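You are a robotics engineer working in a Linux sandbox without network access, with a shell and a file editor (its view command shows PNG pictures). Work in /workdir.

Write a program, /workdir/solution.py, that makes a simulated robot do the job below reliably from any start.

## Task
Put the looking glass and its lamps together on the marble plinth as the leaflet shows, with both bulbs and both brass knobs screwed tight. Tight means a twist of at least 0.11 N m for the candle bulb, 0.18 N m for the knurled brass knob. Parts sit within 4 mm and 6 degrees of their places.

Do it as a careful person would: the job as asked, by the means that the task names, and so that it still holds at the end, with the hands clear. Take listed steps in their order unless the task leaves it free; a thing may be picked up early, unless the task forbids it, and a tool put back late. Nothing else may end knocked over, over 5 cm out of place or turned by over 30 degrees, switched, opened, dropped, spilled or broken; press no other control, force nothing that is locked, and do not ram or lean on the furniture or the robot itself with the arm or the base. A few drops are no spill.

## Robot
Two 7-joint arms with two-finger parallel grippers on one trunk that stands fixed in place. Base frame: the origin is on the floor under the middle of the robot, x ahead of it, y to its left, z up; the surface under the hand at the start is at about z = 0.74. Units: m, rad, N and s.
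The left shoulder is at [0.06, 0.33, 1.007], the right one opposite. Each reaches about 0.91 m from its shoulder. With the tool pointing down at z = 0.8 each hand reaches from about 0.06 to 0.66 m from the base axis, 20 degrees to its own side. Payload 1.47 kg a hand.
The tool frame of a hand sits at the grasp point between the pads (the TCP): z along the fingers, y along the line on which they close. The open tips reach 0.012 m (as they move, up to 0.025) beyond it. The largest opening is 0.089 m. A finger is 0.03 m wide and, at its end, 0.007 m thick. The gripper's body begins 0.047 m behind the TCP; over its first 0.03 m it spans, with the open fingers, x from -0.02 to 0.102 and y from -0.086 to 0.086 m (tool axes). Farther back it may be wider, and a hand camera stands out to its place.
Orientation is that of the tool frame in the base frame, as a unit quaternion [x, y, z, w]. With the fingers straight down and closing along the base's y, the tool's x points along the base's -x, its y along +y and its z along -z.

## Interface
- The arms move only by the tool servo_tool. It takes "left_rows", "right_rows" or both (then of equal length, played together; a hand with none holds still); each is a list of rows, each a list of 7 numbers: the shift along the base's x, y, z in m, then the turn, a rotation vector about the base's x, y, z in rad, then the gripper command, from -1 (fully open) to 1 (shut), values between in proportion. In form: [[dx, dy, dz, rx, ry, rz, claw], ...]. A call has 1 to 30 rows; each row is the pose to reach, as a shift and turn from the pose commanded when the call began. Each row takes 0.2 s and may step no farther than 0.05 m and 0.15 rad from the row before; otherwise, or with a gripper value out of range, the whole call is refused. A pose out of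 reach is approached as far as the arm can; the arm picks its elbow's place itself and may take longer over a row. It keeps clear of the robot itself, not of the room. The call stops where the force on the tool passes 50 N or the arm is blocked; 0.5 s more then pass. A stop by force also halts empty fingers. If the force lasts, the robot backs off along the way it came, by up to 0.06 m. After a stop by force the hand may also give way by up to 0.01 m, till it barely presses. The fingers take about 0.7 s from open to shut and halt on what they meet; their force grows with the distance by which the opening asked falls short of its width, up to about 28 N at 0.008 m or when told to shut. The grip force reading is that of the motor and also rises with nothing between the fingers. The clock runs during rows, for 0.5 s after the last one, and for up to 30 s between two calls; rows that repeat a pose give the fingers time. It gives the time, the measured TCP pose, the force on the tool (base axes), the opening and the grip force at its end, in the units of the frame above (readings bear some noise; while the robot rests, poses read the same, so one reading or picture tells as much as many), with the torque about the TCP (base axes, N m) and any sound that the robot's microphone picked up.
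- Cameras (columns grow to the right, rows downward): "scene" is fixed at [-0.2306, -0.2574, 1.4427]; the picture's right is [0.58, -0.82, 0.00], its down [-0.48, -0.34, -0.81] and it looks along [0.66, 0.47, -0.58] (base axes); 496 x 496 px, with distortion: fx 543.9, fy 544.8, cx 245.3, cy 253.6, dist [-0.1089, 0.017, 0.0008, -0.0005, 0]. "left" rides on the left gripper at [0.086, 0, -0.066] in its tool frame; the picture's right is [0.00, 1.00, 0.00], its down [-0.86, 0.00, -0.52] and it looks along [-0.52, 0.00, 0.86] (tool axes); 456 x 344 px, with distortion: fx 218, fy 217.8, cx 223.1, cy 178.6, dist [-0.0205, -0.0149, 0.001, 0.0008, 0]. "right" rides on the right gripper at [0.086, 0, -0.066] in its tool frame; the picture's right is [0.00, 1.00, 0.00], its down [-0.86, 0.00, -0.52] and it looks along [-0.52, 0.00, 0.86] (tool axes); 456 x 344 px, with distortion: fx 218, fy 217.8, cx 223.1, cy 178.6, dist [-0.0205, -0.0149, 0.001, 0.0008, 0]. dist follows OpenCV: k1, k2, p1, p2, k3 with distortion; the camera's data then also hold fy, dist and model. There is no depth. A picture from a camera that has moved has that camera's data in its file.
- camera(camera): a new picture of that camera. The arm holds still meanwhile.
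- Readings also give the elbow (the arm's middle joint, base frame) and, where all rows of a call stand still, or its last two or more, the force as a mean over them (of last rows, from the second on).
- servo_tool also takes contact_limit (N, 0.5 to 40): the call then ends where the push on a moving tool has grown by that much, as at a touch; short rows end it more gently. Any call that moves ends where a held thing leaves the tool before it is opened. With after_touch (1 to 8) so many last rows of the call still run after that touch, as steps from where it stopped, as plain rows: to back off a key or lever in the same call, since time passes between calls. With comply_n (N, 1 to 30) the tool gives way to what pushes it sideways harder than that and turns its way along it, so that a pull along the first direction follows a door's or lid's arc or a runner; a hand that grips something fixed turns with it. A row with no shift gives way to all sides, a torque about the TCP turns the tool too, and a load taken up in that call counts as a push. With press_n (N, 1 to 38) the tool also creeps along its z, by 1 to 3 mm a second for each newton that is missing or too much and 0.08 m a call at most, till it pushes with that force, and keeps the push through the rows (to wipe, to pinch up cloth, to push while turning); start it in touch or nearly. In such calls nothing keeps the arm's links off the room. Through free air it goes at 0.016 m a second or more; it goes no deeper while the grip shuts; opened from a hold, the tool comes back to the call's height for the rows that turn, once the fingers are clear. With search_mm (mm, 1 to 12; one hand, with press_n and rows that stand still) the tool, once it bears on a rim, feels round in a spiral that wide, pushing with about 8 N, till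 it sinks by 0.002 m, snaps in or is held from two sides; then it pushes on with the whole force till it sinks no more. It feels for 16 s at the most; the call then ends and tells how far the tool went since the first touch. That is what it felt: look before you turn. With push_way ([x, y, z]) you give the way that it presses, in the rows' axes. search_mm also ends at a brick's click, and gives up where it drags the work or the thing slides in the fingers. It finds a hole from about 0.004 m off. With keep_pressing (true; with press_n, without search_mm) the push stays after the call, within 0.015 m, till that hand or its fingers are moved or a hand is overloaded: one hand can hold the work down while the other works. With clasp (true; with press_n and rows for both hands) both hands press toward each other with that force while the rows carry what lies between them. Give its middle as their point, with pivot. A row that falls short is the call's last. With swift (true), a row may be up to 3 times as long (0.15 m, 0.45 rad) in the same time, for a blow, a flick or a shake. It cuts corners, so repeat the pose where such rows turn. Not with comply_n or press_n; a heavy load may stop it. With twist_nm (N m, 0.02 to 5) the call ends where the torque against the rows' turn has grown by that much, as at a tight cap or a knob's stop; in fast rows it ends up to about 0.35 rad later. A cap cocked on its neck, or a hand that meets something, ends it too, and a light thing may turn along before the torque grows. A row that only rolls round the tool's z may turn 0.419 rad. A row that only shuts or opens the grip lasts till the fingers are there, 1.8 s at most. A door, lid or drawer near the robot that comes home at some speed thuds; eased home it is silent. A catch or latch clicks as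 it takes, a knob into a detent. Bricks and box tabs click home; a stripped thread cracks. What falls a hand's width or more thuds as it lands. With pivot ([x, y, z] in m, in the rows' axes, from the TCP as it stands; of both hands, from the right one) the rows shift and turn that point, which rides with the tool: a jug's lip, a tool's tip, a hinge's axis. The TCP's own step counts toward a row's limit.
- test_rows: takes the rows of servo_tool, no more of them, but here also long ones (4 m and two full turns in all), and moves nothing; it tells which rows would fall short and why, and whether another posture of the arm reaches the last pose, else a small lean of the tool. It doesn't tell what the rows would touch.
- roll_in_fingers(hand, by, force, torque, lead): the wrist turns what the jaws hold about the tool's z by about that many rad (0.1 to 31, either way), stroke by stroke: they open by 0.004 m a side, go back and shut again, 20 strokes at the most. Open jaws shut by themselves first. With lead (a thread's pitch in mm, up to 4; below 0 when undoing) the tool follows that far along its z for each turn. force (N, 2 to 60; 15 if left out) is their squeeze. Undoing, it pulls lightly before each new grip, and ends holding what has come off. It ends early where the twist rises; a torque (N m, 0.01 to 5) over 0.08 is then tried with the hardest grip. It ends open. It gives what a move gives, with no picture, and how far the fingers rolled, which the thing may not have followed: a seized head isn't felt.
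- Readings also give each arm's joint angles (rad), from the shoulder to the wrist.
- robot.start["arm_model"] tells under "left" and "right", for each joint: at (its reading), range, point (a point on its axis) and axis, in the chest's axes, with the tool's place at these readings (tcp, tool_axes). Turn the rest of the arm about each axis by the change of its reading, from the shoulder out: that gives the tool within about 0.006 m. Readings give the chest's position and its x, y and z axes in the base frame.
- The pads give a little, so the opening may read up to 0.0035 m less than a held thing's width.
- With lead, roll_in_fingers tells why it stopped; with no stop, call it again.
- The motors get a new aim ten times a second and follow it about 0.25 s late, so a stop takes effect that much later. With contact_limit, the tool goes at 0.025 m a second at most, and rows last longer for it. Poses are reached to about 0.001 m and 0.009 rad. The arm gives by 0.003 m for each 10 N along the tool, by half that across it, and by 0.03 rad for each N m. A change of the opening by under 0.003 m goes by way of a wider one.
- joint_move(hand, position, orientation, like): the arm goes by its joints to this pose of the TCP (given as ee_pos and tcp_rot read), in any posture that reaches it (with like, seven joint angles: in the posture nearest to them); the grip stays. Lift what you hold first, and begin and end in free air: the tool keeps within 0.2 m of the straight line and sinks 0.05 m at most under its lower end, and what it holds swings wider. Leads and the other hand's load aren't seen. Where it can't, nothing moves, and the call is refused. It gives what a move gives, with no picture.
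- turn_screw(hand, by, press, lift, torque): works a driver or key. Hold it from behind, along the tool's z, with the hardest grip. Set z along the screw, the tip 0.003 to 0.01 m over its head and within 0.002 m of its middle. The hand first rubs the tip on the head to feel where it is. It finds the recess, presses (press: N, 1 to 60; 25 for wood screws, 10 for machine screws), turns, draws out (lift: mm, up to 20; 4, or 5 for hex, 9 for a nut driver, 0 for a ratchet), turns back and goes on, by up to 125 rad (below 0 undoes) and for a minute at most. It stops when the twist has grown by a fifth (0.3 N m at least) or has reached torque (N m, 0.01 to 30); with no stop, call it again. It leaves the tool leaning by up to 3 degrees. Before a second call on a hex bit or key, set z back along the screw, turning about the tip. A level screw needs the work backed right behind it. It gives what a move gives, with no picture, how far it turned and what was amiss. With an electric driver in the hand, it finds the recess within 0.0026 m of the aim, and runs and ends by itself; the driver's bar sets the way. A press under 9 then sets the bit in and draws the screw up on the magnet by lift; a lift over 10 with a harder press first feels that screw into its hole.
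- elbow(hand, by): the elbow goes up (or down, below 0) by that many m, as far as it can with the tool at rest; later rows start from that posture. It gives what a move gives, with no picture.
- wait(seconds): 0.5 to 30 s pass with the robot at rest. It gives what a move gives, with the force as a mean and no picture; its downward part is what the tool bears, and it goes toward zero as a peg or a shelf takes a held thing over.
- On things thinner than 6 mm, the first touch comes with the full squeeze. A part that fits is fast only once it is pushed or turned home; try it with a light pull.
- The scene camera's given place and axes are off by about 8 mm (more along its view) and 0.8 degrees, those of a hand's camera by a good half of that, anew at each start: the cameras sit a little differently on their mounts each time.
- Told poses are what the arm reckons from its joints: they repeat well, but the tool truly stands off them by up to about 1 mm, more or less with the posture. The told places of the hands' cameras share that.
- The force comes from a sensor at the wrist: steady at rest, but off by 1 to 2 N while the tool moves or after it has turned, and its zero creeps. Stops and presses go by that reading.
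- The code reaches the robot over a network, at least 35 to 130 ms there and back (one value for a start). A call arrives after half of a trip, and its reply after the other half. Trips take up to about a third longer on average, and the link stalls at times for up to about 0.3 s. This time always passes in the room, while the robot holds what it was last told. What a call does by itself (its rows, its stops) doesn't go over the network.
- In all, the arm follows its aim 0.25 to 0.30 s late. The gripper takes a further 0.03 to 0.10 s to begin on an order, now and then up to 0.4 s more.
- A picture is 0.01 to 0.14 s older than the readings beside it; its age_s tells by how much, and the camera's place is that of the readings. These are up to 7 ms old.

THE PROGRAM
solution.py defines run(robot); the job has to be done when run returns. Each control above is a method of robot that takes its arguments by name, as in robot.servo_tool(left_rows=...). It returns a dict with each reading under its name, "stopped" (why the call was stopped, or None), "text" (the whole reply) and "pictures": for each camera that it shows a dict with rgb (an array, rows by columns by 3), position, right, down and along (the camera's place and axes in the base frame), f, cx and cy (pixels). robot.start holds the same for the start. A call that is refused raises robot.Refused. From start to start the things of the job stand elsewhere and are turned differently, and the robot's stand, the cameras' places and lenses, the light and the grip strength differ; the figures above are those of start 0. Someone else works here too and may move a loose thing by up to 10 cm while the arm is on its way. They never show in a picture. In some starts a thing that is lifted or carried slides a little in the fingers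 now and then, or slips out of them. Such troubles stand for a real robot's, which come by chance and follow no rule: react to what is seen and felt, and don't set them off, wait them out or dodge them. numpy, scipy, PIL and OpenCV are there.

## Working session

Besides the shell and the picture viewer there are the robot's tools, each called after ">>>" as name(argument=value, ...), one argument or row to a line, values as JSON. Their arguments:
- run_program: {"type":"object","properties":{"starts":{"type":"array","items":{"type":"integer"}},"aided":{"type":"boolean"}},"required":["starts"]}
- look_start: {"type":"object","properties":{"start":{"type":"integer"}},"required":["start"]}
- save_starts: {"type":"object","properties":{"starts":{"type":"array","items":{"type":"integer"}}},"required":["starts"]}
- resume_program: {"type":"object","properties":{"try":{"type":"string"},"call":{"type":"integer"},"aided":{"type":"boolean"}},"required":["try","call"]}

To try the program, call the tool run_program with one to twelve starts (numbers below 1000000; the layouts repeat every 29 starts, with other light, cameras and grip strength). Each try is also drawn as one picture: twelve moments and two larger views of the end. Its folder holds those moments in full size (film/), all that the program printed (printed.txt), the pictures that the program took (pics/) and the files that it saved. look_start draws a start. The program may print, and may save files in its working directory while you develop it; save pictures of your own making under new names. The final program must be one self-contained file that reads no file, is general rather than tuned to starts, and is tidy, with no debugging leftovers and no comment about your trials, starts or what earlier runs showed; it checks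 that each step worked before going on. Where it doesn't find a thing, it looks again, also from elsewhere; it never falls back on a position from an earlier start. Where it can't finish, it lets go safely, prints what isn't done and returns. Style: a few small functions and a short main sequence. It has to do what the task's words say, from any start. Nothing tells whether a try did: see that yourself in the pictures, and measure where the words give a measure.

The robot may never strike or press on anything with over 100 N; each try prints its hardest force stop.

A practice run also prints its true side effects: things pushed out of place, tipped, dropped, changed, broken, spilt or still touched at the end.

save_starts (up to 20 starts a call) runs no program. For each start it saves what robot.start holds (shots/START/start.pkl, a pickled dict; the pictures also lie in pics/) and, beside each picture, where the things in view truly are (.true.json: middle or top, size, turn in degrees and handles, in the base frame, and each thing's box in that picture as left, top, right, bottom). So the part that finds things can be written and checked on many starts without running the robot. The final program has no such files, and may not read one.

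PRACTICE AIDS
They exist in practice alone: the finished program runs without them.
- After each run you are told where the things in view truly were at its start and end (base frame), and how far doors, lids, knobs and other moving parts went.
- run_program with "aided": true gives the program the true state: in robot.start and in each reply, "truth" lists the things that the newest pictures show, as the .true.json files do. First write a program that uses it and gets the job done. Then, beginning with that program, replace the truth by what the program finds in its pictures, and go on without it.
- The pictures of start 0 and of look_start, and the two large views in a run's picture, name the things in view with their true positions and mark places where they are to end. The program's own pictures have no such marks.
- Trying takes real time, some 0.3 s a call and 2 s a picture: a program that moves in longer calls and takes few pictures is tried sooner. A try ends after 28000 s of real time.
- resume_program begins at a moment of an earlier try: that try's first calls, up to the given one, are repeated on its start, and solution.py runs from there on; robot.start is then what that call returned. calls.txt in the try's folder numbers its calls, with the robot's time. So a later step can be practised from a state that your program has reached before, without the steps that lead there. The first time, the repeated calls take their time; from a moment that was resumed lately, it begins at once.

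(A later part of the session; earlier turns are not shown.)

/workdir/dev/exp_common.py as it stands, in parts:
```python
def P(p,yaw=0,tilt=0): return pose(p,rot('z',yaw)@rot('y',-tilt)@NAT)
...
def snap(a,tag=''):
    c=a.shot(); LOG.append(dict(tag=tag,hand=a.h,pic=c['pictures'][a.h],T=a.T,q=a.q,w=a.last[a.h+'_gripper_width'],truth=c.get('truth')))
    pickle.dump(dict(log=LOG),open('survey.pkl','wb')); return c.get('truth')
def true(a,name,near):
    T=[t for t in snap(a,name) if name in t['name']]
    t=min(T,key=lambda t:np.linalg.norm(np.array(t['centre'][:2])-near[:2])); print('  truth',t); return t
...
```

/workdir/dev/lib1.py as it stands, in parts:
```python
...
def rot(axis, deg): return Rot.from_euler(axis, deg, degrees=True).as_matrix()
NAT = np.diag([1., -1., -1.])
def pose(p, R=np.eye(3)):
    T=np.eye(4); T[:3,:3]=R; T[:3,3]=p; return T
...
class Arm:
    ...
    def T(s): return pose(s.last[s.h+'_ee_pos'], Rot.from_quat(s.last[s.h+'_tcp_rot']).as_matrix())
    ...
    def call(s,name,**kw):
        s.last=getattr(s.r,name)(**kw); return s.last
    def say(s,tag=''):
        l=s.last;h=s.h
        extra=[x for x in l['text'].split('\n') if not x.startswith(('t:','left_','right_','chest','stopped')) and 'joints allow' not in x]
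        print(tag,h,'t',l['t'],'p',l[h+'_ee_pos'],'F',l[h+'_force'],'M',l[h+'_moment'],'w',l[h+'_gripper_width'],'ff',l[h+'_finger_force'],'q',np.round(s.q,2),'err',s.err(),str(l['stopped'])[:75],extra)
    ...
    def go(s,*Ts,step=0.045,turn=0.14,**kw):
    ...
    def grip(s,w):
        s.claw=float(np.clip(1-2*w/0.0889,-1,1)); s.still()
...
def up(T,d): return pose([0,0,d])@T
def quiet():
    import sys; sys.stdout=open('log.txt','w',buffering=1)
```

```bash
cd /workdir && cat dev/vis0.py dev/survey_main.py dev/meas.py dev/mont.py dev/lay.py; tail -80 solution.py
```

```text
import sys; sys.path.insert(0,'/workdir/dev')
from lib1 import *
from scipy.optimize import least_squares
import itertools
def twist(x): return pose(x[:3],Rv(x[3:]))
class View:
    def __init__(s,pic,hand):
        s.rgb=pic['rgb']; s.hand=hand
        s.told=pose(pic['position'],Rot.from_matrix(np.c_[pic['right'],pic['down'],pic['along']]).as_matrix()); s.C=s.told
        s.K=np.array([[pic['f'],0,pic['cx']],[0,pic['fy'],pic['cy']],[0,0,1]]); s.dist=np.array(pic['dist'],float)
    def project(s,P):
        c=(np.asarray(P)-s.C[:3,3])@s.C[:3,:3]; z=np.maximum(c[...,2],1e-3)
        x=c[...,0]/z;y=c[...,1]/z;r=np.minimum(x*x+y*y,2.6);k1,k2,p1,p2,_=s.dist
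        g=1+k1*r+k2*r*r
        return np.stack([(x*g+2*p1*x*y+p2*(r+2*x*x))*s.K[0,0]+s.K[0,2],(y*g+p1*(r+2*y*y)+2*p2*x*y)*s.K[1,1]+s.K[1,2]],-1)
    def rays(s,uv):
        n=cv2.undistortPointsIter(np.asarray(uv,float).reshape(-1,1,2),s.K,s.dist,None,None,(3,30,1e-6))[:,0]
        return np.c_[n,np.ones(len(n))]
    def onz(s,uv,z):
        d=s.rays(uv)@s.C[:3,:3].T; return s.C[:3,3]+d*((z-s.C[2,3])/d[:,2])[:,None]
    def ortho(s,P,img=None):
        uv=s.project(P).astype(np.float32)
        return cv2.remap(s.rgb if img is None else img,uv[...,0],uv[...,1],cv2.INTER_CUBIC)
def matches(V,res=0.00125,S=12):
    xs=np.arange(0.2,0.76,res);ys=np.arange(-0.32,0.66,res)
    P=np.stack([*np.meshgrid(xs,ys,indexing='ij'),np.full((len(xs),len(ys)),0.748)],-1)
    O=[]
    for v in V:
        o=v.ortho(P).astype(np.float32); b=cv2.GaussianBlur(o,(0,0),2)
        m=(b[...,1]>1.06*b[...,0])&(b[...,1]>0.97*b[...,2])&(b[...,1]>25)
        g=np.log(o.mean(2)+10); g=cv2.GaussianBlur(g,(0,0),0.8)-cv2.GaussianBlur(g,(0,0),3)
        O.append((g,cv2.erode(m.astype(np.uint8),np.ones((37,37)))))
    M=[];H=16
    for a,b in itertools.combinations(range(len(V)),2):
        m=O[a][1]&O[b][1]; A=[];B=[]
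        for i,j in np.argwhere(m[::16,::16])*16:
            if min(i,j)<H+S or i+H+S>=len(xs) or j+H+S>=len(ys): continue
            c=cv2.matchTemplate(O[b][0][i-H-S:i+H+S+1,j-H-S:j+H+S+1],O[a][0][i-H:i+H+1,j-H:j+H+1],cv2.TM_CCOEFF_NORMED)
            u,w=np.unravel_index(c.argmax(),c.shape)
            if c[u,w]<0.5 or min(u,w)==0 or max(u,w)==2*S: continue
            du=(c[u-1,w]-c[u+1,w])/2/(c[u-1,w]+c[u+1,w]-2*c[u,w]); dw=(c[u,w-1]-c[u,w+1])/2/(c[u,w-1]+c[u,w+1]-2*c[u,w])
            A.append(P[i,j]);B.append(P[i,j]+[(u+du-S)*res,(w+dw-S)*res,0])
        if len(A)>2: M.append((a,b,V[a].project(np.array(A)),V[b].project(np.array(B))))
    return M
def calib(V,M,intr=False,pv=False,verbose=True):
    K0=V[0].K.copy();d0=V[0].dist.copy()
    def app(x):
        for i,v in enumerate(V):
            k=0 if v.hand=='left' else 1
            v.C=v.told@twist(x[6*k:6*k+6])
            if intr: v.K=K0+np.array([[x[13+4*k],0,x[14+4*k]],[0,x[13+4*k],x[15+4*k]],[0,0,0]])*100; v.dist=d0+[x[16+4*k],0,0,0,0]
            if pv: v.C=pose(v.C[:3,3]+x[21+6*i:24+6*i],Rv(x[24+6*i:27+6*i])@v.C[:3,:3])
    R={}
    def f(x):
        app(x); z=0.748
        return np.r_[np.concatenate([(V[a].onz(A,z)-V[b].onz(B,z))[:,:2].ravel() for a,b,A,B in M])*1000,x[:21],x[21:]*200]
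    r=least_squares(f,np.zeros(21+6*len(V)*pv),loss='soft_l1',f_scale=0.3,x_scale=1e-3,max_nfev=25)
    app(r.x)
    if verbose: print('n',len(r.fun),'med',np.median(abs(r.fun)).round(3),(r.x[:13]*1000).round(2),(r.x[13:21]*100).round(2))
    return r.x
if __name__=='__main__':
    for d in sys.argv[1:]:
        D=pickle.load(open(d+'/survey.pkl','rb'))
        V=[View(l['pic'],l['hand']) for l in D['log']]
        t=time.time();M=matches(V);print(time.time()-t)
        calib(V,M); M=matches(V,S=4); M=[(a,b,A[::3],B[::3]) for a,b,A,B in M]; calib(V,M)
        x=calib(V,M,pv=True); print((x[21:].reshape(-1,6)*1000).round(1).T)
        calib(V,M,intr=True)
def calibj(V,M,D,verbose=True,zfree=True):
    K={h:Kin(D['start'],h) for h in('left','right')}
    Js=[K[l['hand']].fk(l['q']) for l in D['log']]
    Rs=[(V[a].rays(A),V[b].rays(B)) for a,b,A,B in M]
    def app(x):
        for v,(T,J,_) in zip(V,Js):
            k=0 if v.hand=='left' else 1
            e=J@x[13+7*k:20+7*k]
            E=pose(T[:3,3]+e[:3],Rv(e[3:])@T[:3,:3])@np.linalg.inv(T)
            v.C=E@v.told@twist(x[6*k:6*k+6]); v.E=E
    def onz(v,r,z):
        d=r@v.C[:3,:3].T; return v.C[:2,3]+d[:,:2]*((z-v.C[2,3])/d[:,2])[:,None]
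    def f(x):
        app(x); z=0.748+x[12]*zfree
        return np.r_[np.concatenate([(onz(V[a],A,z)-onz(V[b],B,z)).ravel() for (a,b,_,_),(A,B) in zip(M,Rs)])*1000,x[:13],x[13:]*200]
    r=least_squares(f,np.zeros(27),loss='soft_l1',f_scale=0.3,x_scale=1e-3,max_nfev=40); app(r.x)
    if verbose: print('J med',np.median(abs(r.fun)).round(3),(r.x[:13]*1000).round(2),(r.x[13:]*1000).round(1))
    return r.x
MOUNT=pose([0.0863,0,-0.066],Rot.from_matrix(np.array([[0,1,0],[-0.856,0,-0.517],[-0.517,0,0.856]]).T).as_matrix())
def load(d,name='survey.pkl'):
    D=pickle.load(open(d+'/'+name,'rb'))
    V=[View(l['pic'],l['hand']) for l in D['log']]
    for v,l in zip(V,D['log']): v.C=v.told=l['T']@MOUNT; v.T=l['T']; v.w=l['w']
    return D,V
def run(robot):
    quiet()
    L,R=Arm(robot,'left'),Arm(robot,'right')
    log=[]
    def shot(a,p,yaw,tilt,go=False):
        T=pose(p,rot('z',yaw)@rot('y',-tilt)@NAT)
        t=time.time()
        try: (a.go if go else a.jump)(T)
        except robot.Refused as e: print('refused',p,yaw,tilt,e); return
        a.say(f'{time.time()-t:.1f}'); a.call('wait',seconds=0.5)
        c=a.shot(); log.append(dict(hand=a.h,pic=c['pictures'][a.h],T=a.T,q=a.q,w=a.last[a.h+'_gripper_width'],truth=c.get('truth')))
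    R.go(pose([0.36,-0.25,1.08],R.T[:3,:3])); R.jump(pose([0.42,-0.48,1.08],NAT)); R.say('park')
    shot(L,[0.42,0.2,1.0],170,0)
    shot(L,[0.44,0.3,0.97],90,0)
    shot(L,[0.44,0.1,0.97],-90,0)
    for p in [(0.42,0.1),(0.42,0.3),(0.42,0.52),(0.60,0.5),(0.60,0.32),(0.60,0.14)]:
        shot(L,[*p,1.06],0,25 if p[0]>.5 else 15)
    L.jump(pose([0.42,0.52,1.08],NAT)); L.say('park')
    for p in [(0.42,-0.33),(0.60,-0.32),(0.60,-0.16),(0.60,0.0),(0.42,0.03),(0.42,-0.15)]:
        shot(R,[*p,1.06],0,25 if p[0]>.5 else 15)
    shot(R,[0.44,0.1,0.97],90,0)
    shot(R,[0.44,-0.05,0.97],-90,0)
    shot(R,[0.42,0.05,1.0],180,0)
    pickle.dump(dict(log=log,start=robot.start),open('survey.pkl','wb'))
from vis0 import *
from PIL import Image
def loadcal(d):
    D,V=load(d); x=np.load('dev/x0.npy')
    for v,l in zip(V,D['log']): v.C=v.told@twist(x[:6] if v.hand=='left' else x[6:12]); v.tag=l.get('tag'); v.other=l.get('other')
    return D,V
def panel(v,o,a,b,ra,rb,ppm=6,gamma=0.6,step=5):
    A=np.arange(ra[0]*ppm,ra[1]*ppm)/ppm;B=np.arange(rb[0]*ppm,rb[1]*ppm)/ppm
    P=np.array(o)+A[None,:,None]*np.array(a)/1000+B[:,None,None]*np.array(b)/1000
    im=((v.ortho(P)/255.)**gamma*255).astype(np.uint8); g=im.copy()
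    for t in range(-400,400,step):
        c=(255,0,255) if t%10==0 else (0,255,255)
        if ra[0]<t<ra[1]: cv2.line(g,((t-ra[0])*ppm,0),((t-ra[0])*ppm,9999),c)
        if rb[0]<t<rb[1]: cv2.line(g,(0,(t-rb[0])*ppm),(9999,(t-rb[0])*ppm),c)
    im=cv2.addWeighted(im,.75,g,.25,0)
    for t in range(-400,400,10):
        if ra[0]<t<ra[1]: cv2.putText(im,str(t),((t-ra[0])*ppm-8,12),0,.4,(255,255,0))
        if rb[0]<t<rb[1]: cv2.putText(im,str(t),(0,(t-rb[0])*ppm+4),0,.4,(255,255,0))
    return im
def sheet(rows,out='v/a.jpg'):
    R=[]
    for r in rows:
        h=max(i.shape[0] for i in r); R.append(np.hstack([np.pad(i,((0,h-i.shape[0]),(0,4),(0,0))) for i in r]))
    w=max(r.shape[1] for r in R); Image.fromarray(np.vstack([np.pad(r,((0,4),(0,w-r.shape[1]),(0,0))) for r in R])).save(out,quality=92)
import sys,glob
from PIL import Image,ImageDraw
def mont(files,out,cols=3,scale=1.4,flip=False):
    ims=[Image.open(f).convert('RGB') for f in files]
    w=int(max(i.width for i in ims)*scale);h=int(max(i.height for i in ims)*scale)
    M=Image.new('RGB',(cols*w,-(-len(ims)//cols)*h))
    for k,(f,im) in enumerate(zip(files,ims)):
        im=im.resize((int(im.width*scale),int(im.height*scale)),Image.LANCZOS)
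        if flip: im=im.rotate(180)
        ImageDraw.Draw(im).text((3,3),f.split('/')[-1],fill='yellow'); M.paste(im,(k%cols*w,k//cols*h))
    M.save(out,quality=90)
if __name__=='__main__':
    mont(sys.argv[5:],sys.argv[1],int(sys.argv[2]),float(sys.argv[3]),int(sys.argv[4]))
import json,glob,pickle
import numpy as np
for s in range(31):
    T={}
    for c in ['scene','left','right']:
        for t in json.load(open(f'shots/{s}/pics/000_{c}.true.json'))['things']:
            T[(t['name'],tuple(t.get('centre',t.get('top',[0,0,0]))))]=t
    st=pickle.load(open(f'shots/{s}/start.pkl','rb'))
    print('==',s,np.round(st['left_ee_pos'],2),np.round(st['right_ee_pos'],2),st['chest position'][2],st['pictures']['scene']['position'].round(2),st['pictures']['scene']['rgb'].shape[:2],st['pictures']['left']['rgb'].shape[:2],st['pictures']['left']['f'])
    out=[]
    for k,t in sorted(T.items()):
        if 'foot_top_z' not in t: out.append(str({a:b for a,b in t.items() if a!='box'})); continue
        n=k[0].split()[-1]
        if n in('post','board','pane') and s>8: continue
        out.append(f"{n} {t['centre'][0]:.3f},{t['centre'][1]:.3f}"+(f",{t['foot_top_z'][0]:.3f}" if t['foot_top_z'][0]!=.748 else '')+(f" y{t['yaw']:.0f}" if n not in('bulb','knob','shade') else '')+(f" T{t['tilt']}" if t['tilt'] and n!='post' else ''))
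    if s>5: print('; '.join(out))
            dq=J.T@np.linalg.solve(J@J.T+1e-4*np.eye(6),e); q+=dq/max(1,abs(dq).max()/0.4)
            q[6]=(q[6]+np.pi)%(2*np.pi)-np.pi; q[:6]=np.clip(q[:6],*s.lim[:6].T)
        return q, np.linalg.norm(e)
class Arm:
    def __init__(s, robot, h):
        s.r=robot; s.h=h; s.last=robot.start; s.claw=-1.
        st=robot.start if 'arm_model' in robot.start else pickle.load(open('/workdir/shots/0/start.pkl','rb'))
        s.k=Kin(st,h)
        if s.last[h+'_finger_force']>2: s.claw=1.
        s.aim=s.T
    @property
    def T(s): return pose(s.last[s.h+'_ee_pos'], Rot.from_quat(s.last[s.h+'_tcp_rot']).as_matrix())
    @property
    def q(s): return np.array(s.last[s.h+'_joint angles'])
    def call(s,name,**kw):
        s.last=getattr(s.r,name)(**kw); return s.last
    def say(s,tag=''):
        l=s.last;h=s.h
        extra=[x for x in l['text'].split('\n') if not x.startswith(('t:','left_','right_','chest','stopped')) and 'joints allow' not in x]
        print(tag,h,'t',l['t'],'p',l[h+'_ee_pos'],'F',l[h+'_force'],'M',l[h+'_moment'],'w',l[h+'_gripper_width'],'ff',l[h+'_finger_force'],'q',np.round(s.q,2),'err',s.err(),str(l['stopped'])[:75],extra)
    def jump(s,T,q=None):
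        if q is None: q,e=s.k.ik(T)
        s.call('joint_move',hand=s.h,position=T[:3,3].tolist(),orientation=Rot.from_matrix(T[:3,:3]).as_quat().tolist(),like=list(map(float,q))); s.aim=T
    def rows(s,Ts,step=0.045,turn=0.14):
        A=s.aim; out=[]
        for B in Ts:
            d=B[:3,3]-A[:3,3]; w=rv(B[:3,:3]@A[:3,:3].T)
            n=int(max(np.linalg.norm(d)/step,np.linalg.norm(w)/turn))+1
            out+=[pose(A[:3,3]+d*f,Rv(w*f)@A[:3,:3]) for f in np.arange(1,n+1)/n]; A=B
        return out
    def go(s,*Ts,step=0.045,turn=0.14,**kw):
        P=s.rows(Ts,step,turn)
        for i in range(0,len(P),30):
            T0=s.aim; Q=P[i:i+30]
            s.call('servo_tool',**{s.h+'_rows':[[*map(float,np.r_[B[:3,3]-T0[:3,3],rv(B[:3,:3]@T0[:3,:3].T)]),s.claw] for B in Q]},**kw)
            s.aim=Q[-1]
            if s.last['stopped']:
                import re
                m=re.search(r'row (\d+)',s.last['stopped'])
                if m and "row's line" in s.last['stopped']:
                    k=int(m[1]); B=Q[k-1]; A=([T0]+Q)[k-1]; d=B[:3,3]-A[:3,3]; f=(s.T[:3,3]-A[:3,3])@d/(d@d+1e-12)
                    s.aim=pose(A[:3,3]+f*d,Rv(rv(B[:3,:3]@A[:3,:3].T)*np.clip(f,0,1))@A[:3,:3])
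                else: s.aim=s.T
                break
    def err(s): return (np.r_[s.T[:3,3]-s.aim[:3,3],rv(s.T[:3,:3]@s.aim[:3,:3].T)]*1000).round(1)
    def still(s,n=1,**kw):
        s.call('servo_tool',**{s.h+'_rows':[[0.]*6+[s.claw]]*n},**kw)
    def grip(s,w):
        s.claw=float(np.clip(1-2*w/0.0889,-1,1)); s.still()
    def shot(s): return s.r.camera(camera=s.h)
def up(T,d): return pose([0,0,d])@T
def quiet():
    import sys; sys.stdout=open('log.txt','w',buffering=1)
def P(p,yaw=0,tilt=0): return pose(p,rot('z',yaw)@rot('y',-tilt)@NAT)
LOG=[]
def snap(a,tag=''):
    c=a.shot(); LOG.append(dict(tag=tag,hand=a.h,pic=c['pictures'][a.h],T=a.T,q=a.q,w=a.last[a.h+'_gripper_width'],truth=c.get('truth')))
    pickle.dump(dict(log=LOG),open('survey.pkl','wb')); return c.get('truth')
def true(a,name,near):
    T=[t for t in snap(a,name) if name in t['name']]
    t=min(T,key=lambda t:np.linalg.norm(np.array(t['centre'][:2])-near[:2])); print('  truth',t); return t
def pick(a,name,near,dz,yaw,w):
    a.go(P([*near,0.98],yaw)); a.go(P([*near,0.92],yaw)); t=true(a,name,near); xy=t['centre'][:2]; z=t['foot_top_z'][0]+dz
    a.grip(w); a.go(P([*xy,0.92],yaw),P([*xy,z+0.02],yaw)); a.go(P([*xy,z],yaw),step=0.01); a.grip(0); a.say('picked'); a.go(P([*xy,z+0.13],yaw)); a.say('lifted')
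def run(robot):
    quiet()
    a=Arm(robot,'left'); Y=0.2175
    G=pose([0,0,.14],rot('z',-90)@NAT); O=np.array([.465,Y,.934]); a.aim=pose(O+[0,0,.008])@G
    def foot(tag):
        F=a.T@np.linalg.inv(G); print(tag,((F[:3,3]-O)*1000).round(1),(F[:2,2]*1000).round(0),a.last['left_force'],a.last['left_moment'],a.last['t'],round(time.time()%1000),bool(a.last['stopped'])); return (F[2,3]-O[2])*1000
    def at(x,y,z,th=0,ph=0): return pose(O+np.array([x,y,z])/1000,rot('y',th)@rot('x',ph))@G
    for x,y in ((0,0),(0.8,0),(-0.8,0),(0,1.2),(0,-1.2)):
        a.go(at(x,y,3)); a.go(at(x,y,-4),step=0.001,contact_limit=2); foot(f'peck {x} {y}'); a.go(at(x,y,3))
    for x,y in ((1.5,0),(-1.5,0),(0,1.5)):
        print('--',x,y)
        a.go(at(x+3,y,3,-8)); a.go(at(x+3,y,-3,-8),step=0.001,contact_limit=2); z=foot('touch')
        a.go(at(x+3,y+2.5,z-.5,-8),at(x+3,y-2.5,z-.5,-8),at(x+3,y,z-.5,-8),step=0.002); foot('rub')
        a.go(at(x-3,y,z-.7,-8),at(x-3,y,z-1.5,-4),at(x-2,y,z-4,0),step=0.003,contact_limit=8); foot('straight')
        a.go(at(x,y,-10),step=0.002,contact_limit=5); foot('down')
        if y==0: a.go(at(0,0,3),step=0.004)
```

```bash
cd /workdir
cat dev/lib1.py dev/exp_common.py > solution.py; cat >> solution.py <<'E'
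def run(robot):
    quiet()
    a=Arm(robot,'left'); Y=0.2175
    G=pose([0,0,.14],rot('z',-90)@NAT); O=np.array([.465,Y,.934]); a.aim=pose(O+[0,0,.008])@G
    def at(x,y,z,th=0,ph=0): return pose(O+np.array([x,y,z])/1000,rot('y',th)@rot('x',ph))@G
    a.go(at(0,0,3)); a.go(at(0,0,-6),step=0.001,contact_limit=2); a.say('in')
    for z in (-40,-80,-120,-150,-160):
        a.go(at(0,0,z),step=0.005,contact_limit=5); a.say(f'down {z}')
    a.grip(0.03); a.say('open'); a.go(up(a.aim,0.1)); true(a,'glass',O)
    print(snap(a,'after pane'))
    a.go(P([.36,.276,1.03],0)); a.go(P([.36,.276,0.92],0)); t=true(a,'rail',np.array([.36,.276]))
    yaw=t['yaw']; xy=t['centre'][:2]
    a.grip(0.05)
    a.go(P([*xy,0.92],yaw)); snap(a,'rail'); a.go(P([*xy,0.84],yaw)); snap(a,'rail'); a.go(P([*xy,0.79],yaw)); snap(a,'rail')
    a.go(P([*xy,0.775],yaw),step=0.005); a.grip(0); a.say('rail'); snap(a,'rail held low')
    a.go(P([*xy,1.02],yaw)); a.say('lifted'); true(a,'rail',np.array(xy))
    a.go(P([.465,Y,1.02],90)); snap(a,'over'); a.go(P([.465,Y,.956+.027+.006],90)); a.say('over'); print(snap(a,'over'))
E
```

```text
(no output)
```

>>> resume_program(
  try="010_start0",
  call=157,
  aided=true,
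)

```text
start 0: the program ran to its end; ended at 277 s after 30 calls; force stops 0; side effects: vm rail is still touched; picture: runs/012_start0/film.png
truly, at the start (base frame, m): frosted lamp shade middle [0.326, 0.123, 0.805], turned -113.0 degrees; grooved post middle [0.375, 0.568, 0.758], turned -90.0 degrees; frosted lamp shade middle [0.413, 0.0, 0.805], turned 95.0 degrees; grooved post middle [0.375, 0.498, 0.758], turned -90.0 degrees; two-sided mirror pane middle [0.535, 0.503, 0.823], turned -90.0 degrees; top rail middle [0.36, 0.276, 0.756], turned 102.0 degrees; candle bulb middle [0.546, 0.178, 0.794], turned 65.0 degrees; knurled brass knob middle [0.391, -0.141, 0.762], turned -78.0 degrees; candle bulb middle [0.269, -0.183, 0.786], turned -145.0 degrees; knurled brass knob middle [0.46, -0.083, 0.762], turned -58.0 degrees; marble plinth middle [0.465, 0.218, 0.778], turned -90.0 degrees; green felt board middle [0.405, 0.218, 0.756], turned -90.0 degrees; looking glass leaflet middle [0.719, 0.194, 0.873], turned -96.0 degrees
truly, at the end (base frame, m): frosted lamp shade middle [0.465, 0.352, 0.838], turned -113.0 degrees; grooved post middle [0.465, 0.143, 0.856], turned 90.0 degrees; frosted lamp shade middle [0.466, 0.083, 0.838], turned 97.0 degrees; grooved post middle [0.465, 0.292, 0.856], turned -90.0 degrees; two-sided mirror pane middle [0.465, 0.218, 0.853], turned -90.0 degrees; top rail middle [0.464, 0.218, 0.97], turned 90.0 degrees; candle bulb middle [0.546, 0.178, 0.794], turned 65.0 degrees; knurled brass knob middle [0.391, -0.141, 0.762], turned -78.0 degrees; candle bulb middle [0.269, -0.183, 0.786], turned -145.0 degrees; knurled brass knob middle [0.46, -0.083, 0.762], turned -58.0 degrees; marble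 plinth middle [0.465, 0.218, 0.778], turned -90.0 degrees; green felt board middle [0.405, 0.218, 0.756], turned -90.0 degrees; looking glass leaflet middle [0.719, 0.194, 0.873], turned -96.0 degrees; pink t-shirt middle [0.684, -0.306, 0.781], its own corners (two of the hem, then the upper outer ends) [[0.765, -0.31, 0.745], [0.679, -0.329, 0.746], [0.663, -0.224, 0.755], [0.742, -0.365, 0.75]], the middle of its top edge [0.589, -0.253, 0.745], 16% lying open; small washing tub middle [0.69, -0.302, 0.785], turned 90.0 degrees
```

```bash
cd /workdir && cut -c1-330 runs/012_start0/log.txt; ls runs/012_start0/pics; tail -3 runs/012_start0/calls.txt | cut -c1-200; python dev/mont.py v/a.jpg 3 1.4 0 $(ls runs/012_start0/pics/*left.png | tail -9)
```

```text
in left t 245.1 p [0.4657, 0.2169, 1.068] F [0.0, 0.4, -3.0] M [-0.06, 0.01, 0.0] w 0.0061 ff 27.8 q [ 0.25 -0.2   0.02  1.96  0.    1.38 -1.3 ] err [ 0.7 -0.6  0.  -1.4  1.4 -0. ] None []
down -40 left t 247.1 p [0.4656, 0.2176, 1.034] F [0.0, 0.1, -1.4] M [-0.02, -0.01, 0.0] w 0.0061 ff 27.3 q [ 0.25 -0.19  0.02  2.05  0.    1.28 -1.3 ] err [ 0.6  0.1  0.  -1.4  1.4 -0. ] None []
down -80 left t 249.4 p [0.4655, 0.2177, 0.9938] F [0.1, -0.4, -2.5] M [0.06, 0.01, 0.0] w 0.0061 ff 27.7 q [ 0.25 -0.18  0.02  2.15  0.    1.17 -1.3 ] err [ 0.5  0.2 -0.2 -1.4  1.4 -0. ] None []
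down -120 left t 251.8 p [0.4654, 0.2177, 0.9542] F [-0.7, 0.1, -2.3] M [-0.01, -0.1, 0.01] w 0.0061 ff 27.4 q [ 0.25 -0.14  0.02  2.24  0.    1.05 -1.3 ] err [ 0.4  0.2  0.2 -1.4  1.4 -0. ] None []
down -150 left t 253.9 p [0.4651, 0.2176, 0.9237] F [0.1, -0.2, -2.4] M [0.02, 0.01, -0.01] w 0.0061 ff 27.7 q [ 0.25 -0.11  0.02  2.29  0.    0.96 -1.3 ] err [ 0.1  0.1 -0.3 -1.4  1.4 -0. ] None []
down -160 left t 255.3 p [0.4654, 0.2178, 0.9182] F [0.3, 0.4, -2.4] M [-0.06, -0.01, 0.0] w 0.0061 ff 28.3 q [ 0.25 -0.1   0.02  2.3   0.    0.94 -1.3 ] err [ 0.4  0.3  0.  -1.4  1.4 -0. ] stopped in row 3 (left hand): the force on the tool changed by as much as w []
open left t 256.4 p [0.4655, 0.2178, 0.9185] F [0.2, 0.5, 0.2] M [-0.07, 0.03, -0.01] w 0.0299 ff 0.0 q [ 0.25 -0.1   0.02  2.3   0.    0.94 -1.3 ] err [ 0.5  0.3  0.3 -1.4  1.4 -0. ] None []
  truth {'name': 'looking glass leaflet', 'centre': [0.719, 0.194, 0.873], 'size': [0.42, 0.193, 0.265], 'yaw': -96.0, 'tilt': 0, 'foot_top_z': [0.74, 1.005]}
[{'name': 'frosted lamp shade', 'centre': [0.465, 0.352, 0.838], 'size': [0.054, 0.054, 0.115], 'yaw': -113.0, 'tilt': 0, 'foot_top_z': [0.781, 0.896]}, {'name': 'grooved post', 'centre': [0.465, 0.143, 0.856], 'size': [0.02, 0.02, 0.2], 'yaw': 90.0, 'tilt': 0, 'foot_top_z': [0.756, 0.956]}, {'name': 'frosted lamp shade', 'centr
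  truth {'name': 'top rail', 'centre': [0.36, 0.276, 0.756], 'size': [0.18, 0.024, 0.016], 'yaw': 102.0, 'tilt': 0, 'foot_top_z': [0.748, 0.764]}
rail left t 271.7 p [0.36, 0.2759, 0.7751] F [-0.2, 0.7, -0.2] M [-0.1, -0.03, 0.01] w 0.0241 ff 27.7 q [-0.46 -0.14  0.69  2.83  0.22  0.42  1.8 ] err [ 0.  -0.1  0.1 -2.8 -0.3 -1.2] None []
lifted left t 273.7 p [0.3596, 0.2765, 1.0193] F [0.0, 0.4, -0.9] M [-0.06, 0.0, 0.0] w 0.0241 ff 28.0 q [-0.39 -0.68  0.44  2.42  0.28  1.36  1.67] err [-0.4  0.5 -0.7 -4.4  1.  -1.2] None []
  truth {'name': 'top rail', 'centre': [0.36, 0.277, 1.0], 'size': [0.18, 0.024, 0.016], 'yaw': 102.0, 'tilt': 0, 'foot_top_z': [0.992, 1.009]}
over left t 277.0 p [0.4648, 0.2175, 0.9895] F [-0.1, 0.1, -0.7] M [-0.01, -0.02, -0.01] w 0.0241 ff 27.8 q [-0.41 -0.23  0.63  2.17  0.14  1.16  1.72] err [-0.2  0.   0.5 -0.  -2.8  0. ] None []
[{'name': 'frosted lamp shade', 'centre': [0.465, 0.352, 0.838], 'size': [0.054, 0.054, 0.115], 'yaw': -113.0, 'tilt': 0, 'foot_top_z': [0.781, 0.896]}, {'name': 'grooved post', 'centre': [0.465, 0.143, 0.856], 'size': [0.02, 0.02, 0.2], 'yaw': 90.0, 'tilt': 0, 'foot_top_z': [0.756, 0.956]}, {'name': 'frosted lamp shade', 'centr
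191_left.json
191_left.png
202_left.json
202_left.png
203_left.json
203_left.png
206_left.json
206_left.png
209_left.json
209_left.png
211_left.json
211_left.png
214_left.json
214_left.png
217_left.json
217_left.png
219_left.json
219_left.png
221_left.json
221_left.png
223_left.json
223_left.png
185 276.0 s camera
186 277.0 s servo_tool
187 277.1 s camera
```

View /workdir/v/a.jpg

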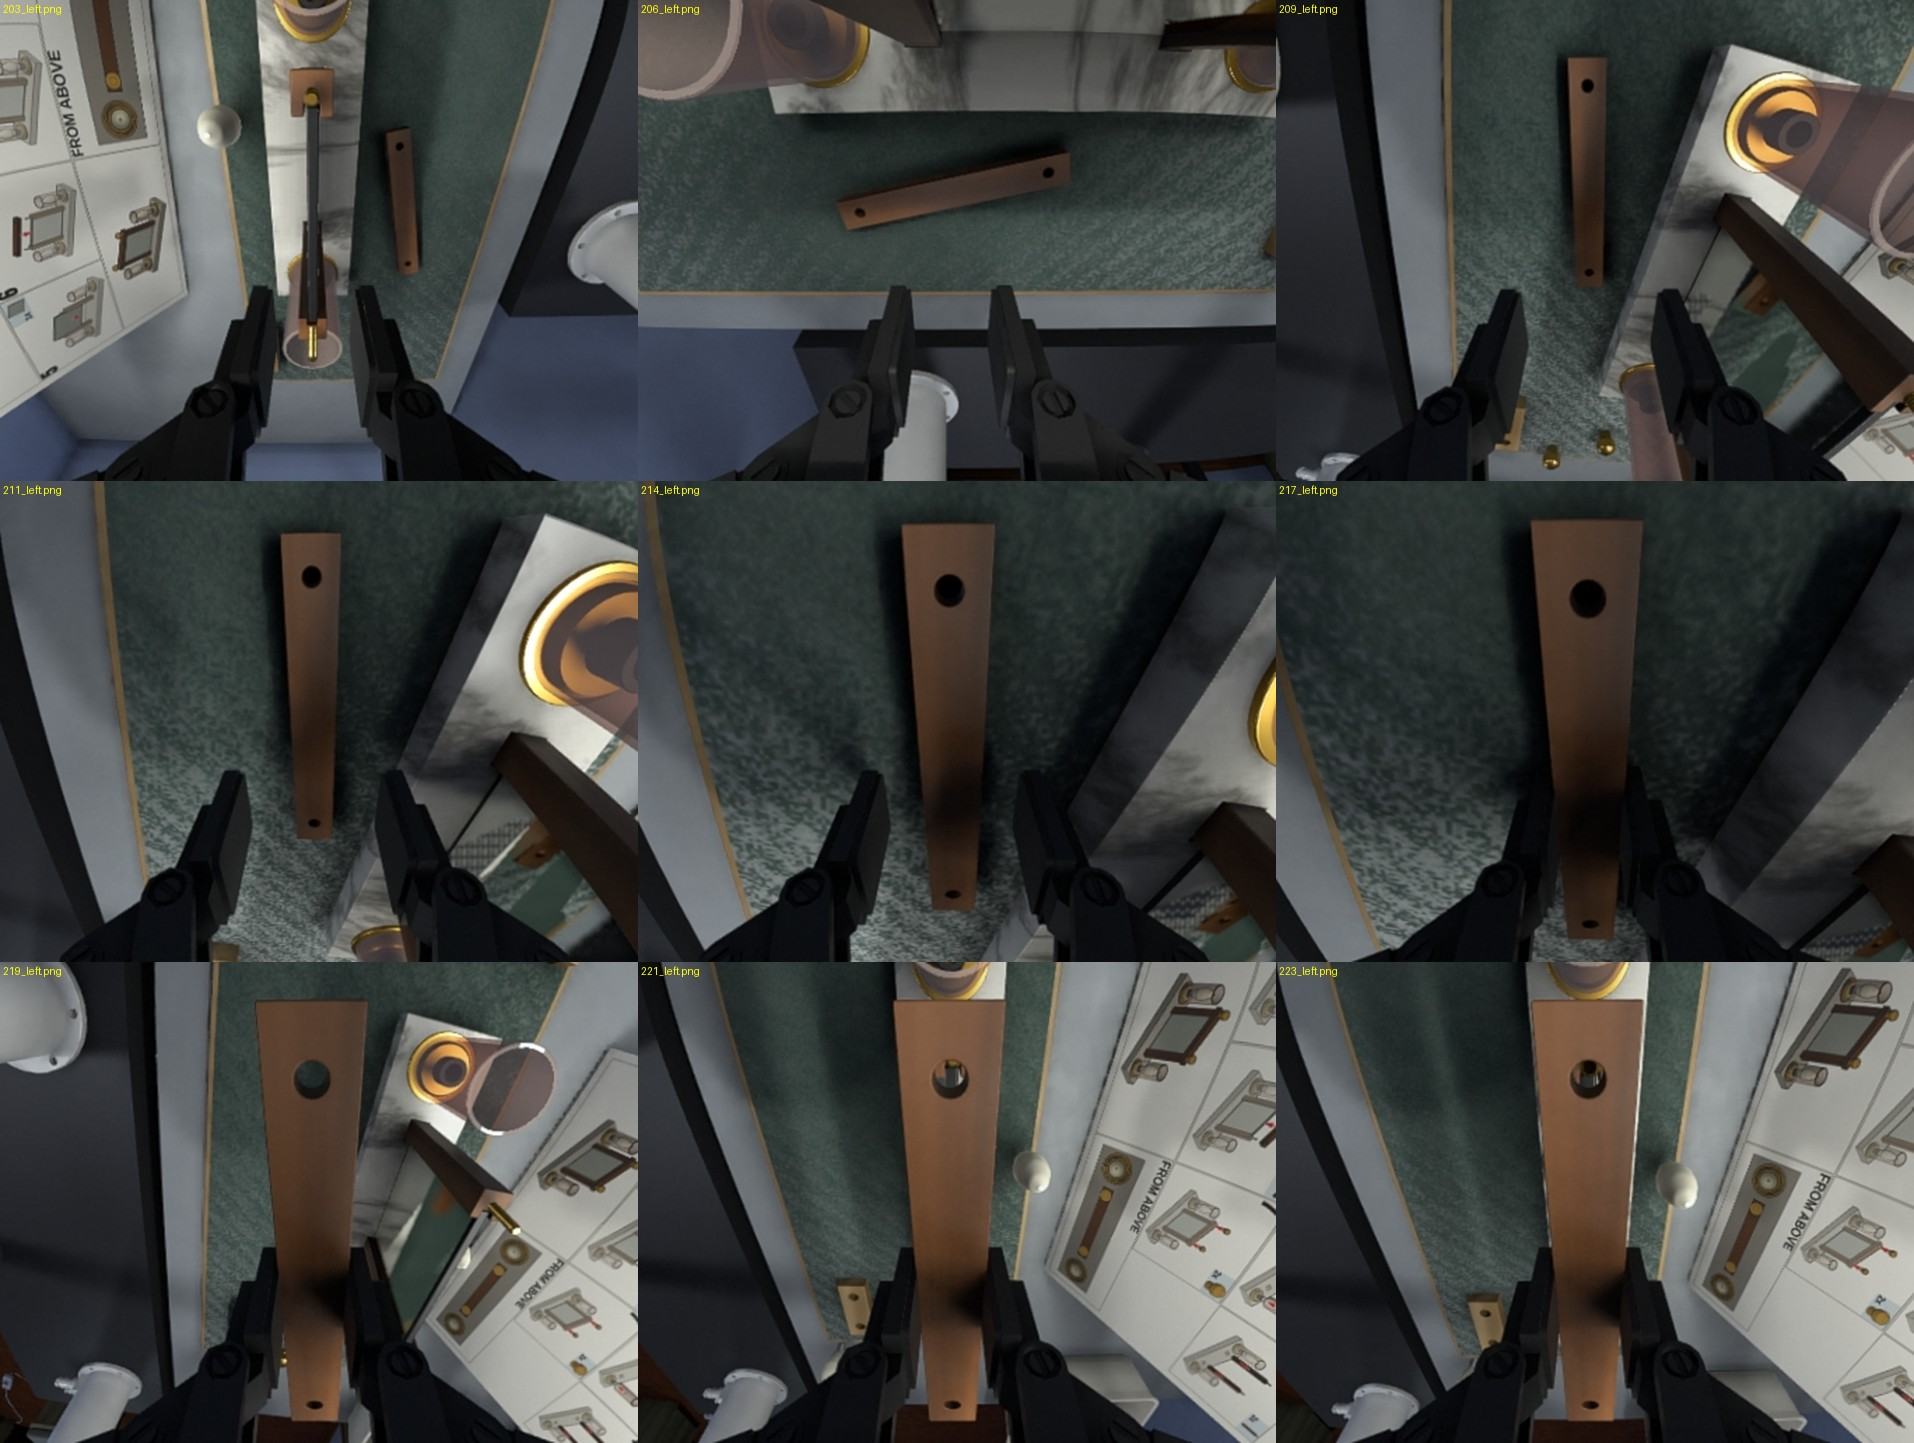

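```bash
cd /workdir && cat dev/lib1.py dev/exp_common.py > solution.py; cat >> solution.py <<'E'
def run(robot):
    quiet()
    a=Arm(robot,'left'); Y=0.2175
    O=np.array([.465,Y,.956]); G=pose([0,0,.027],rot('z',90)@NAT)
    def at(x,y,z,yaw=0): return pose(O+np.array([x,y,z])/1000,rot('z',yaw))@G
    a.aim=at(0,0,6)
    def foot(tag):
        F=a.T@np.linalg.inv(G); print(tag,((F[:3,3]-O)*1000).round(1),(F[:2,2]*1000).round(0),a.last['left_force'],a.last['left_moment'],a.last['t'],round(time.time()%1000),a.last['stopped']); return (F[2,3]-O[2])*1000
    for x,y in ((0,0),(1,0),(-1,0),(0,1),(0,-1),(2,0),(-2,0),(0,2),(0,-2)):
        a.go(at(x,y,3)); a.go(at(x,y,-5),step=0.001,contact_limit=2); foot(f'peck {x} {y}'); a.go(at(x,y,3))
    a.go(at(0,0,3)); a.go(at(0,0,-5),step=0.001,contact_limit=2); foot('in'); a.go(at(0,0,-26),step=0.002,contact_limit=4); foot('down')
    a.grip(0.04); a.go(up(a.aim,0.08)); true(a,'rail',O)
    a.go(P([.42,0,1.1],0)); 
    near=np.array([.46,-.083]); a.go(P([*near,1.0],-45)); a.go(P([*near,.9],-45)); t=true(a,'knob',near); xy=t['centre'][:2]
    a.grip(0.06); a.go(P([*xy,.82],-45)); snap(a,'knob'); a.go(P([*xy,.785],-45)); snap(a,'knob'); a.go(P([*xy,.785],-45,-30)); snap(a,'knob');a.go(P([*xy,.785],-45));
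    a.grip(0); a.say('knob'); a.go(P([*xy,1.03],-45)); true(a,'knob',near)
    a.go(P([.465,Y-.075,1.03],0)); a.go(P([.465,Y-.075,.956+.037+.006],0)); true(a,'knob',O); a.say('over')
E
```

```text
(no output)
```

>>> resume_program(
  try="012_start0",
  call=186,
  aided=true,
)

```text
start 0: the program ran to its end; ended at 343 s after 51 calls; force stops 0; side effects: vm knob1 is still touched; picture: runs/013_start0/film.png
truly, at the start (base frame, m): frosted lamp shade middle [0.326, 0.123, 0.805], turned -113.0 degrees; grooved post middle [0.375, 0.568, 0.758], turned -90.0 degrees; frosted lamp shade middle [0.413, 0.0, 0.805], turned 95.0 degrees; grooved post middle [0.375, 0.498, 0.758], turned -90.0 degrees; two-sided mirror pane middle [0.535, 0.503, 0.823], turned -90.0 degrees; top rail middle [0.36, 0.276, 0.756], turned 102.0 degrees; candle bulb middle [0.546, 0.178, 0.794], turned 65.0 degrees; knurled brass knob middle [0.391, -0.141, 0.762], turned -78.0 degrees; candle bulb middle [0.269, -0.183, 0.786], turned -145.0 degrees; knurled brass knob middle [0.46, -0.083, 0.762], turned -58.0 degrees; marble plinth middle [0.465, 0.218, 0.778], turned -90.0 degrees; green felt board middle [0.405, 0.218, 0.756], turned -90.0 degrees; looking glass leaflet middle [0.719, 0.194, 0.873], turned -96.0 degrees
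truly, at the end (base frame, m): frosted lamp shade middle [0.465, 0.352, 0.838], turned -113.0 degrees; grooved post middle [0.465, 0.144, 0.856], turned 90.0 degrees; frosted lamp shade middle [0.466, 0.083, 0.838], turned 97.0 degrees; grooved post middle [0.465, 0.292, 0.856], turned -90.0 degrees; two-sided mirror pane middle [0.465, 0.218, 0.853], turned -90.0 degrees; top rail middle [0.465, 0.218, 0.938], turned 90.0 degrees; candle bulb middle [0.546, 0.178, 0.794], turned 65.0 degrees; knurled brass knob middle [0.391, -0.141, 0.762], turned -78.0 degrees; candle bulb middle [0.269, -0.183, 0.786], turned -145.0 degrees; knurled brass knob middle [0.465, 0.142, 0.976], turned -13.0 degrees; marble plinth middle [0.465, 0.218, 0.778], turned -90.0 degrees; green felt board middle [0.405, 0.218, 0.756], turned -90.0 degrees; looking glass leaflet middle [0.719, 0.194, 0.873], turned -96.0 degrees; pink t-shirt middle [0.684, -0.306, 0.781], its own corners (two of the hem, then the upper outer ends) [[0.765, -0.31, 0.745], [0.679, -0.329, 0.746], [0.663, -0.224, 0.755], [0.742, -0.365, 0.75]], the middle of its top edge [0.589, -0.253, 0.745], 16% lying open; small washing tub middle [0.69, -0.302, 0.785], turned 90.0 degrees
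```

```bash
cd /workdir && cut -c1-330 runs/013_start0/log.txt; tail -3 runs/013_start0/calls.txt | cut -c1-200; python dev/mont.py v/a.jpg 3 1.1 0 $(ls runs/013_start0/pics/*left.png | tail -7 | sed 2d)
```

```text
peck 0 0 [ 0.4 -0.1 -4.8] [-3.  0.] [-0.2, 0.4, -0.2] [-0.06, -0.04, 0.01] 281.0 130 None
peck 1 0 [ 1.1  0.5 -4.8] [-1. -1.] [0.1, -0.8, 0.0] [0.11, 0.01, 0.0] 285.2 134 None
peck -1 0 [-0.7  0.3 -5.1] [-3.  0.] [-0.3, 0.1, -0.2] [-0.01, -0.04, -0.01] 289.3 139 None
peck 0 1 [ 0.2  1.1 -5.3] [-1. -1.] [-0.1, -0.4, -0.9] [0.07, -0.01, 0.0] 293.6 144 None
peck 0 -1 [-0.  -0.6 -5. ] [-3.  0.] [0.2, -0.4, -0.1] [0.07, 0.03, 0.0] 297.8 148 None
peck 2 0 [ 2.   0.  -5.2] [-1. -1.] [0.0, -0.3, -0.5] [0.05, 0.02, 0.01] 301.9 152 None
peck -2 0 [-1.7  0.2 -5.2] [-1. -1.] [0.1, 0.8, -0.4] [-0.13, 0.02, 0.0] 306.0 159 None
peck 0 2 [ 0.2  1.7 -5.5] [-1. -1.] [0.0, 0.0, -0.4] [0.0, 0.0, 0.01] 310.1 166 None
peck 0 -2 [-0.1 -1.7 -5. ] [-1. -1.] [-0.4, 0.0, -0.5] [0.01, -0.06, 0.01] 314.2 172 None
in [ 0.2  0.  -5.4] [-1. -1.] [-0.1, -0.1, -0.5] [0.01, -0.03, 0.01] 318.4 176 None
down [  0.5  -0.1 -25.7] [-1. -1.] [0.2, 0.1, 0.1] [-0.04, 0.04, -0.01] 321.3 179 None
  truth {'name': 'top rail', 'centre': [0.465, 0.218, 0.938], 'size': [0.18, 0.024, 0.016], 'yaw': 90.0, 'tilt': 0, 'foot_top_z': [0.93, 0.946]}
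  truth {'name': 'knurled brass knob', 'centre': [0.46, -0.083, 0.762], 'size': [0.026, 0.026, 0.029], 'yaw': -58.0, 'tilt': 0, 'foot_top_z': [0.748, 0.777]}
knob left t 337.8 p [0.46, -0.0835, 0.7854] F [-0.1, -0.2, 0.5] M [-0.04, 0.01, -0.01] w 0.0256 ff 27.5 q [ 0.19  0.73  0.72  1.76 -0.61  0.88  0.4 ] err [ 0.  -0.5  0.4 -0.8 -1.8 -0.5] None []
  truth {'name': 'knurled brass knob', 'centre': [0.46, -0.083, 1.007], 'size': [0.026, 0.026, 0.029], 'yaw': -58.0, 'tilt': 0, 'foot_top_z': [0.992, 1.021]}
  truth {'name': 'knurled brass knob', 'centre': [0.465, 0.142, 0.976], 'size': [0.026, 0.026, 0.029], 'yaw': -13.0, 'tilt': 0, 'foot_top_z': [0.961, 0.991]}
over left t 342.6 p [0.4652, 0.1422, 0.9992] F [0.2, -0.1, -0.9] M [0.0, 0.03, -0.01] w 0.0256 ff 27.9 q [-0.3  -0.13  0.7   2.06  0.09  1.18  0.36] err [ 0.2 -0.3  0.2 -0.  -2.  -2. ] None []
235 341.8 s servo_tool
236 342.6 s servo_tool
237 342.8 s camera
```

View /workdir/v/a.jpg

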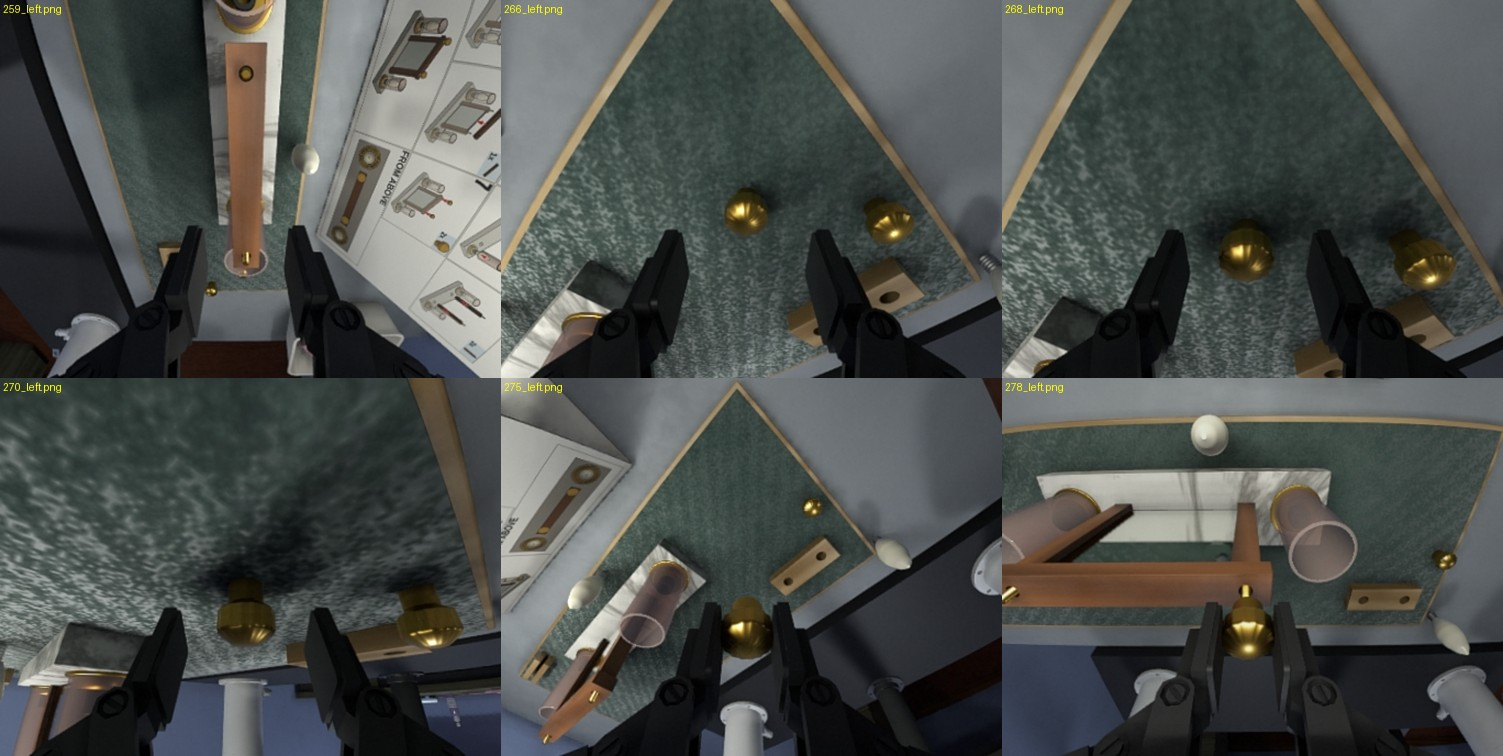

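```bash
cd /workdir
cat dev/lib1.py dev/exp_common.py > solution.py; cat >> solution.py <<'E'
def run(robot):
    quiet()
    a=Arm(robot,'left'); Y=0.2175
    O=np.array([.465,Y-.075,.956]); G=pose([0,0,.037],NAT)
    def at(x,y,z,yaw=0): return pose(O+np.array([x,y,z])/1000,rot('z',yaw))@G
    a.aim=at(0,0,6)
    def foot(tag):
        F=a.T@np.linalg.inv(G); print(tag,((F[:3,3]-O)*1000).round(1),(F[:2,2]*1000).round(0),a.last['left_force'],a.last['left_moment'],a.last['t'],round(time.time()%1000),a.last['stopped']); return (F[2,3]-O[2])*1000
    for x,y in ((4,1),(3,1),(2,1),(-2,1),(1,1),(0,1)):
        a.go(at(x,y,3)); a.go(at(x,y,-10),step=0.001,contact_limit=2); foot(f'peck {x} {y}')
        if x: a.go(at(x,y,3)); foot(' up')
    true(a,'knob',O)
    for i in range(3):
        a.call('roll_in_fingers',hand='left',by=12,force=15,torque=0.25,lead=1.0); a.say('roll'); print(a.last['text'][-500:]); true(a,'knob',O)
        if a.last['stopped']: break
    a.aim=a.T; a.claw=0; a.go(up(a.aim,.06)); print(snap(a))
E
```

```text
(no output)
```

>>> resume_program(
  try="013_start0",
  call=236,
  aided=true,
)

```text
start 0: the program ran to its end; ended at 505 s after 26 calls; force stops 0; side effects: none; picture: runs/014_start0/film.png
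truly, at the start (base frame, m): frosted lamp shade middle [0.326, 0.123, 0.805], turned -113.0 degrees; grooved post middle [0.375, 0.568, 0.758], turned -90.0 degrees; frosted lamp shade middle [0.413, 0.0, 0.805], turned 95.0 degrees; grooved post middle [0.375, 0.498, 0.758], turned -90.0 degrees; two-sided mirror pane middle [0.535, 0.503, 0.823], turned -90.0 degrees; top rail middle [0.36, 0.276, 0.756], turned 102.0 degrees; candle bulb middle [0.546, 0.178, 0.794], turned 65.0 degrees; knurled brass knob middle [0.391, -0.141, 0.762], turned -78.0 degrees; candle bulb middle [0.269, -0.183, 0.786], turned -145.0 degrees; knurled brass knob middle [0.46, -0.083, 0.762], turned -58.0 degrees; marble plinth middle [0.465, 0.218, 0.778], turned -90.0 degrees; green felt board middle [0.405, 0.218, 0.756], turned -90.0 degrees; looking glass leaflet middle [0.719, 0.194, 0.873], turned -96.0 degrees
truly, at the end (base frame, m): frosted lamp shade middle [0.465, 0.352, 0.838], turned -113.0 degrees; grooved post middle [0.465, 0.144, 0.856], turned 87.0 degrees; frosted lamp shade middle [0.466, 0.083, 0.838], turned 97.0 degrees; grooved post middle [0.465, 0.292, 0.856], turned -90.0 degrees; two-sided mirror pane middle [0.465, 0.218, 0.853], turned -90.0 degrees; top rail middle [0.465, 0.218, 0.938], turned 90.0 degrees; candle bulb middle [0.546, 0.178, 0.794], turned 65.0 degrees; knurled brass knob middle [0.391, -0.141, 0.762], turned -78.0 degrees; candle bulb middle [0.269, -0.183, 0.786], turned -145.0 degrees; knurled brass knob middle [0.465, 0.144, 0.961], turned 88.0 degrees; marble plinth middle [0.465, 0.218, 0.778], turned -90.0 degrees; green felt board middle [0.405, 0.218, 0.756], turned -90.0 degrees; looking glass leaflet middle [0.719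, 0.194, 0.873], turned -96.0 degrees; pink t-shirt middle [0.684, -0.306, 0.781], its own corners (two of the hem, then the upper outer ends) [[0.765, -0.31, 0.745], [0.679, -0.329, 0.746], [0.663, -0.224, 0.755], [0.742, -0.365, 0.75]], the middle of its top edge [0.589, -0.253, 0.745], 16% lying open; small washing tub middle [0.69, -0.302, 0.785], turned 90.0 degrees
```

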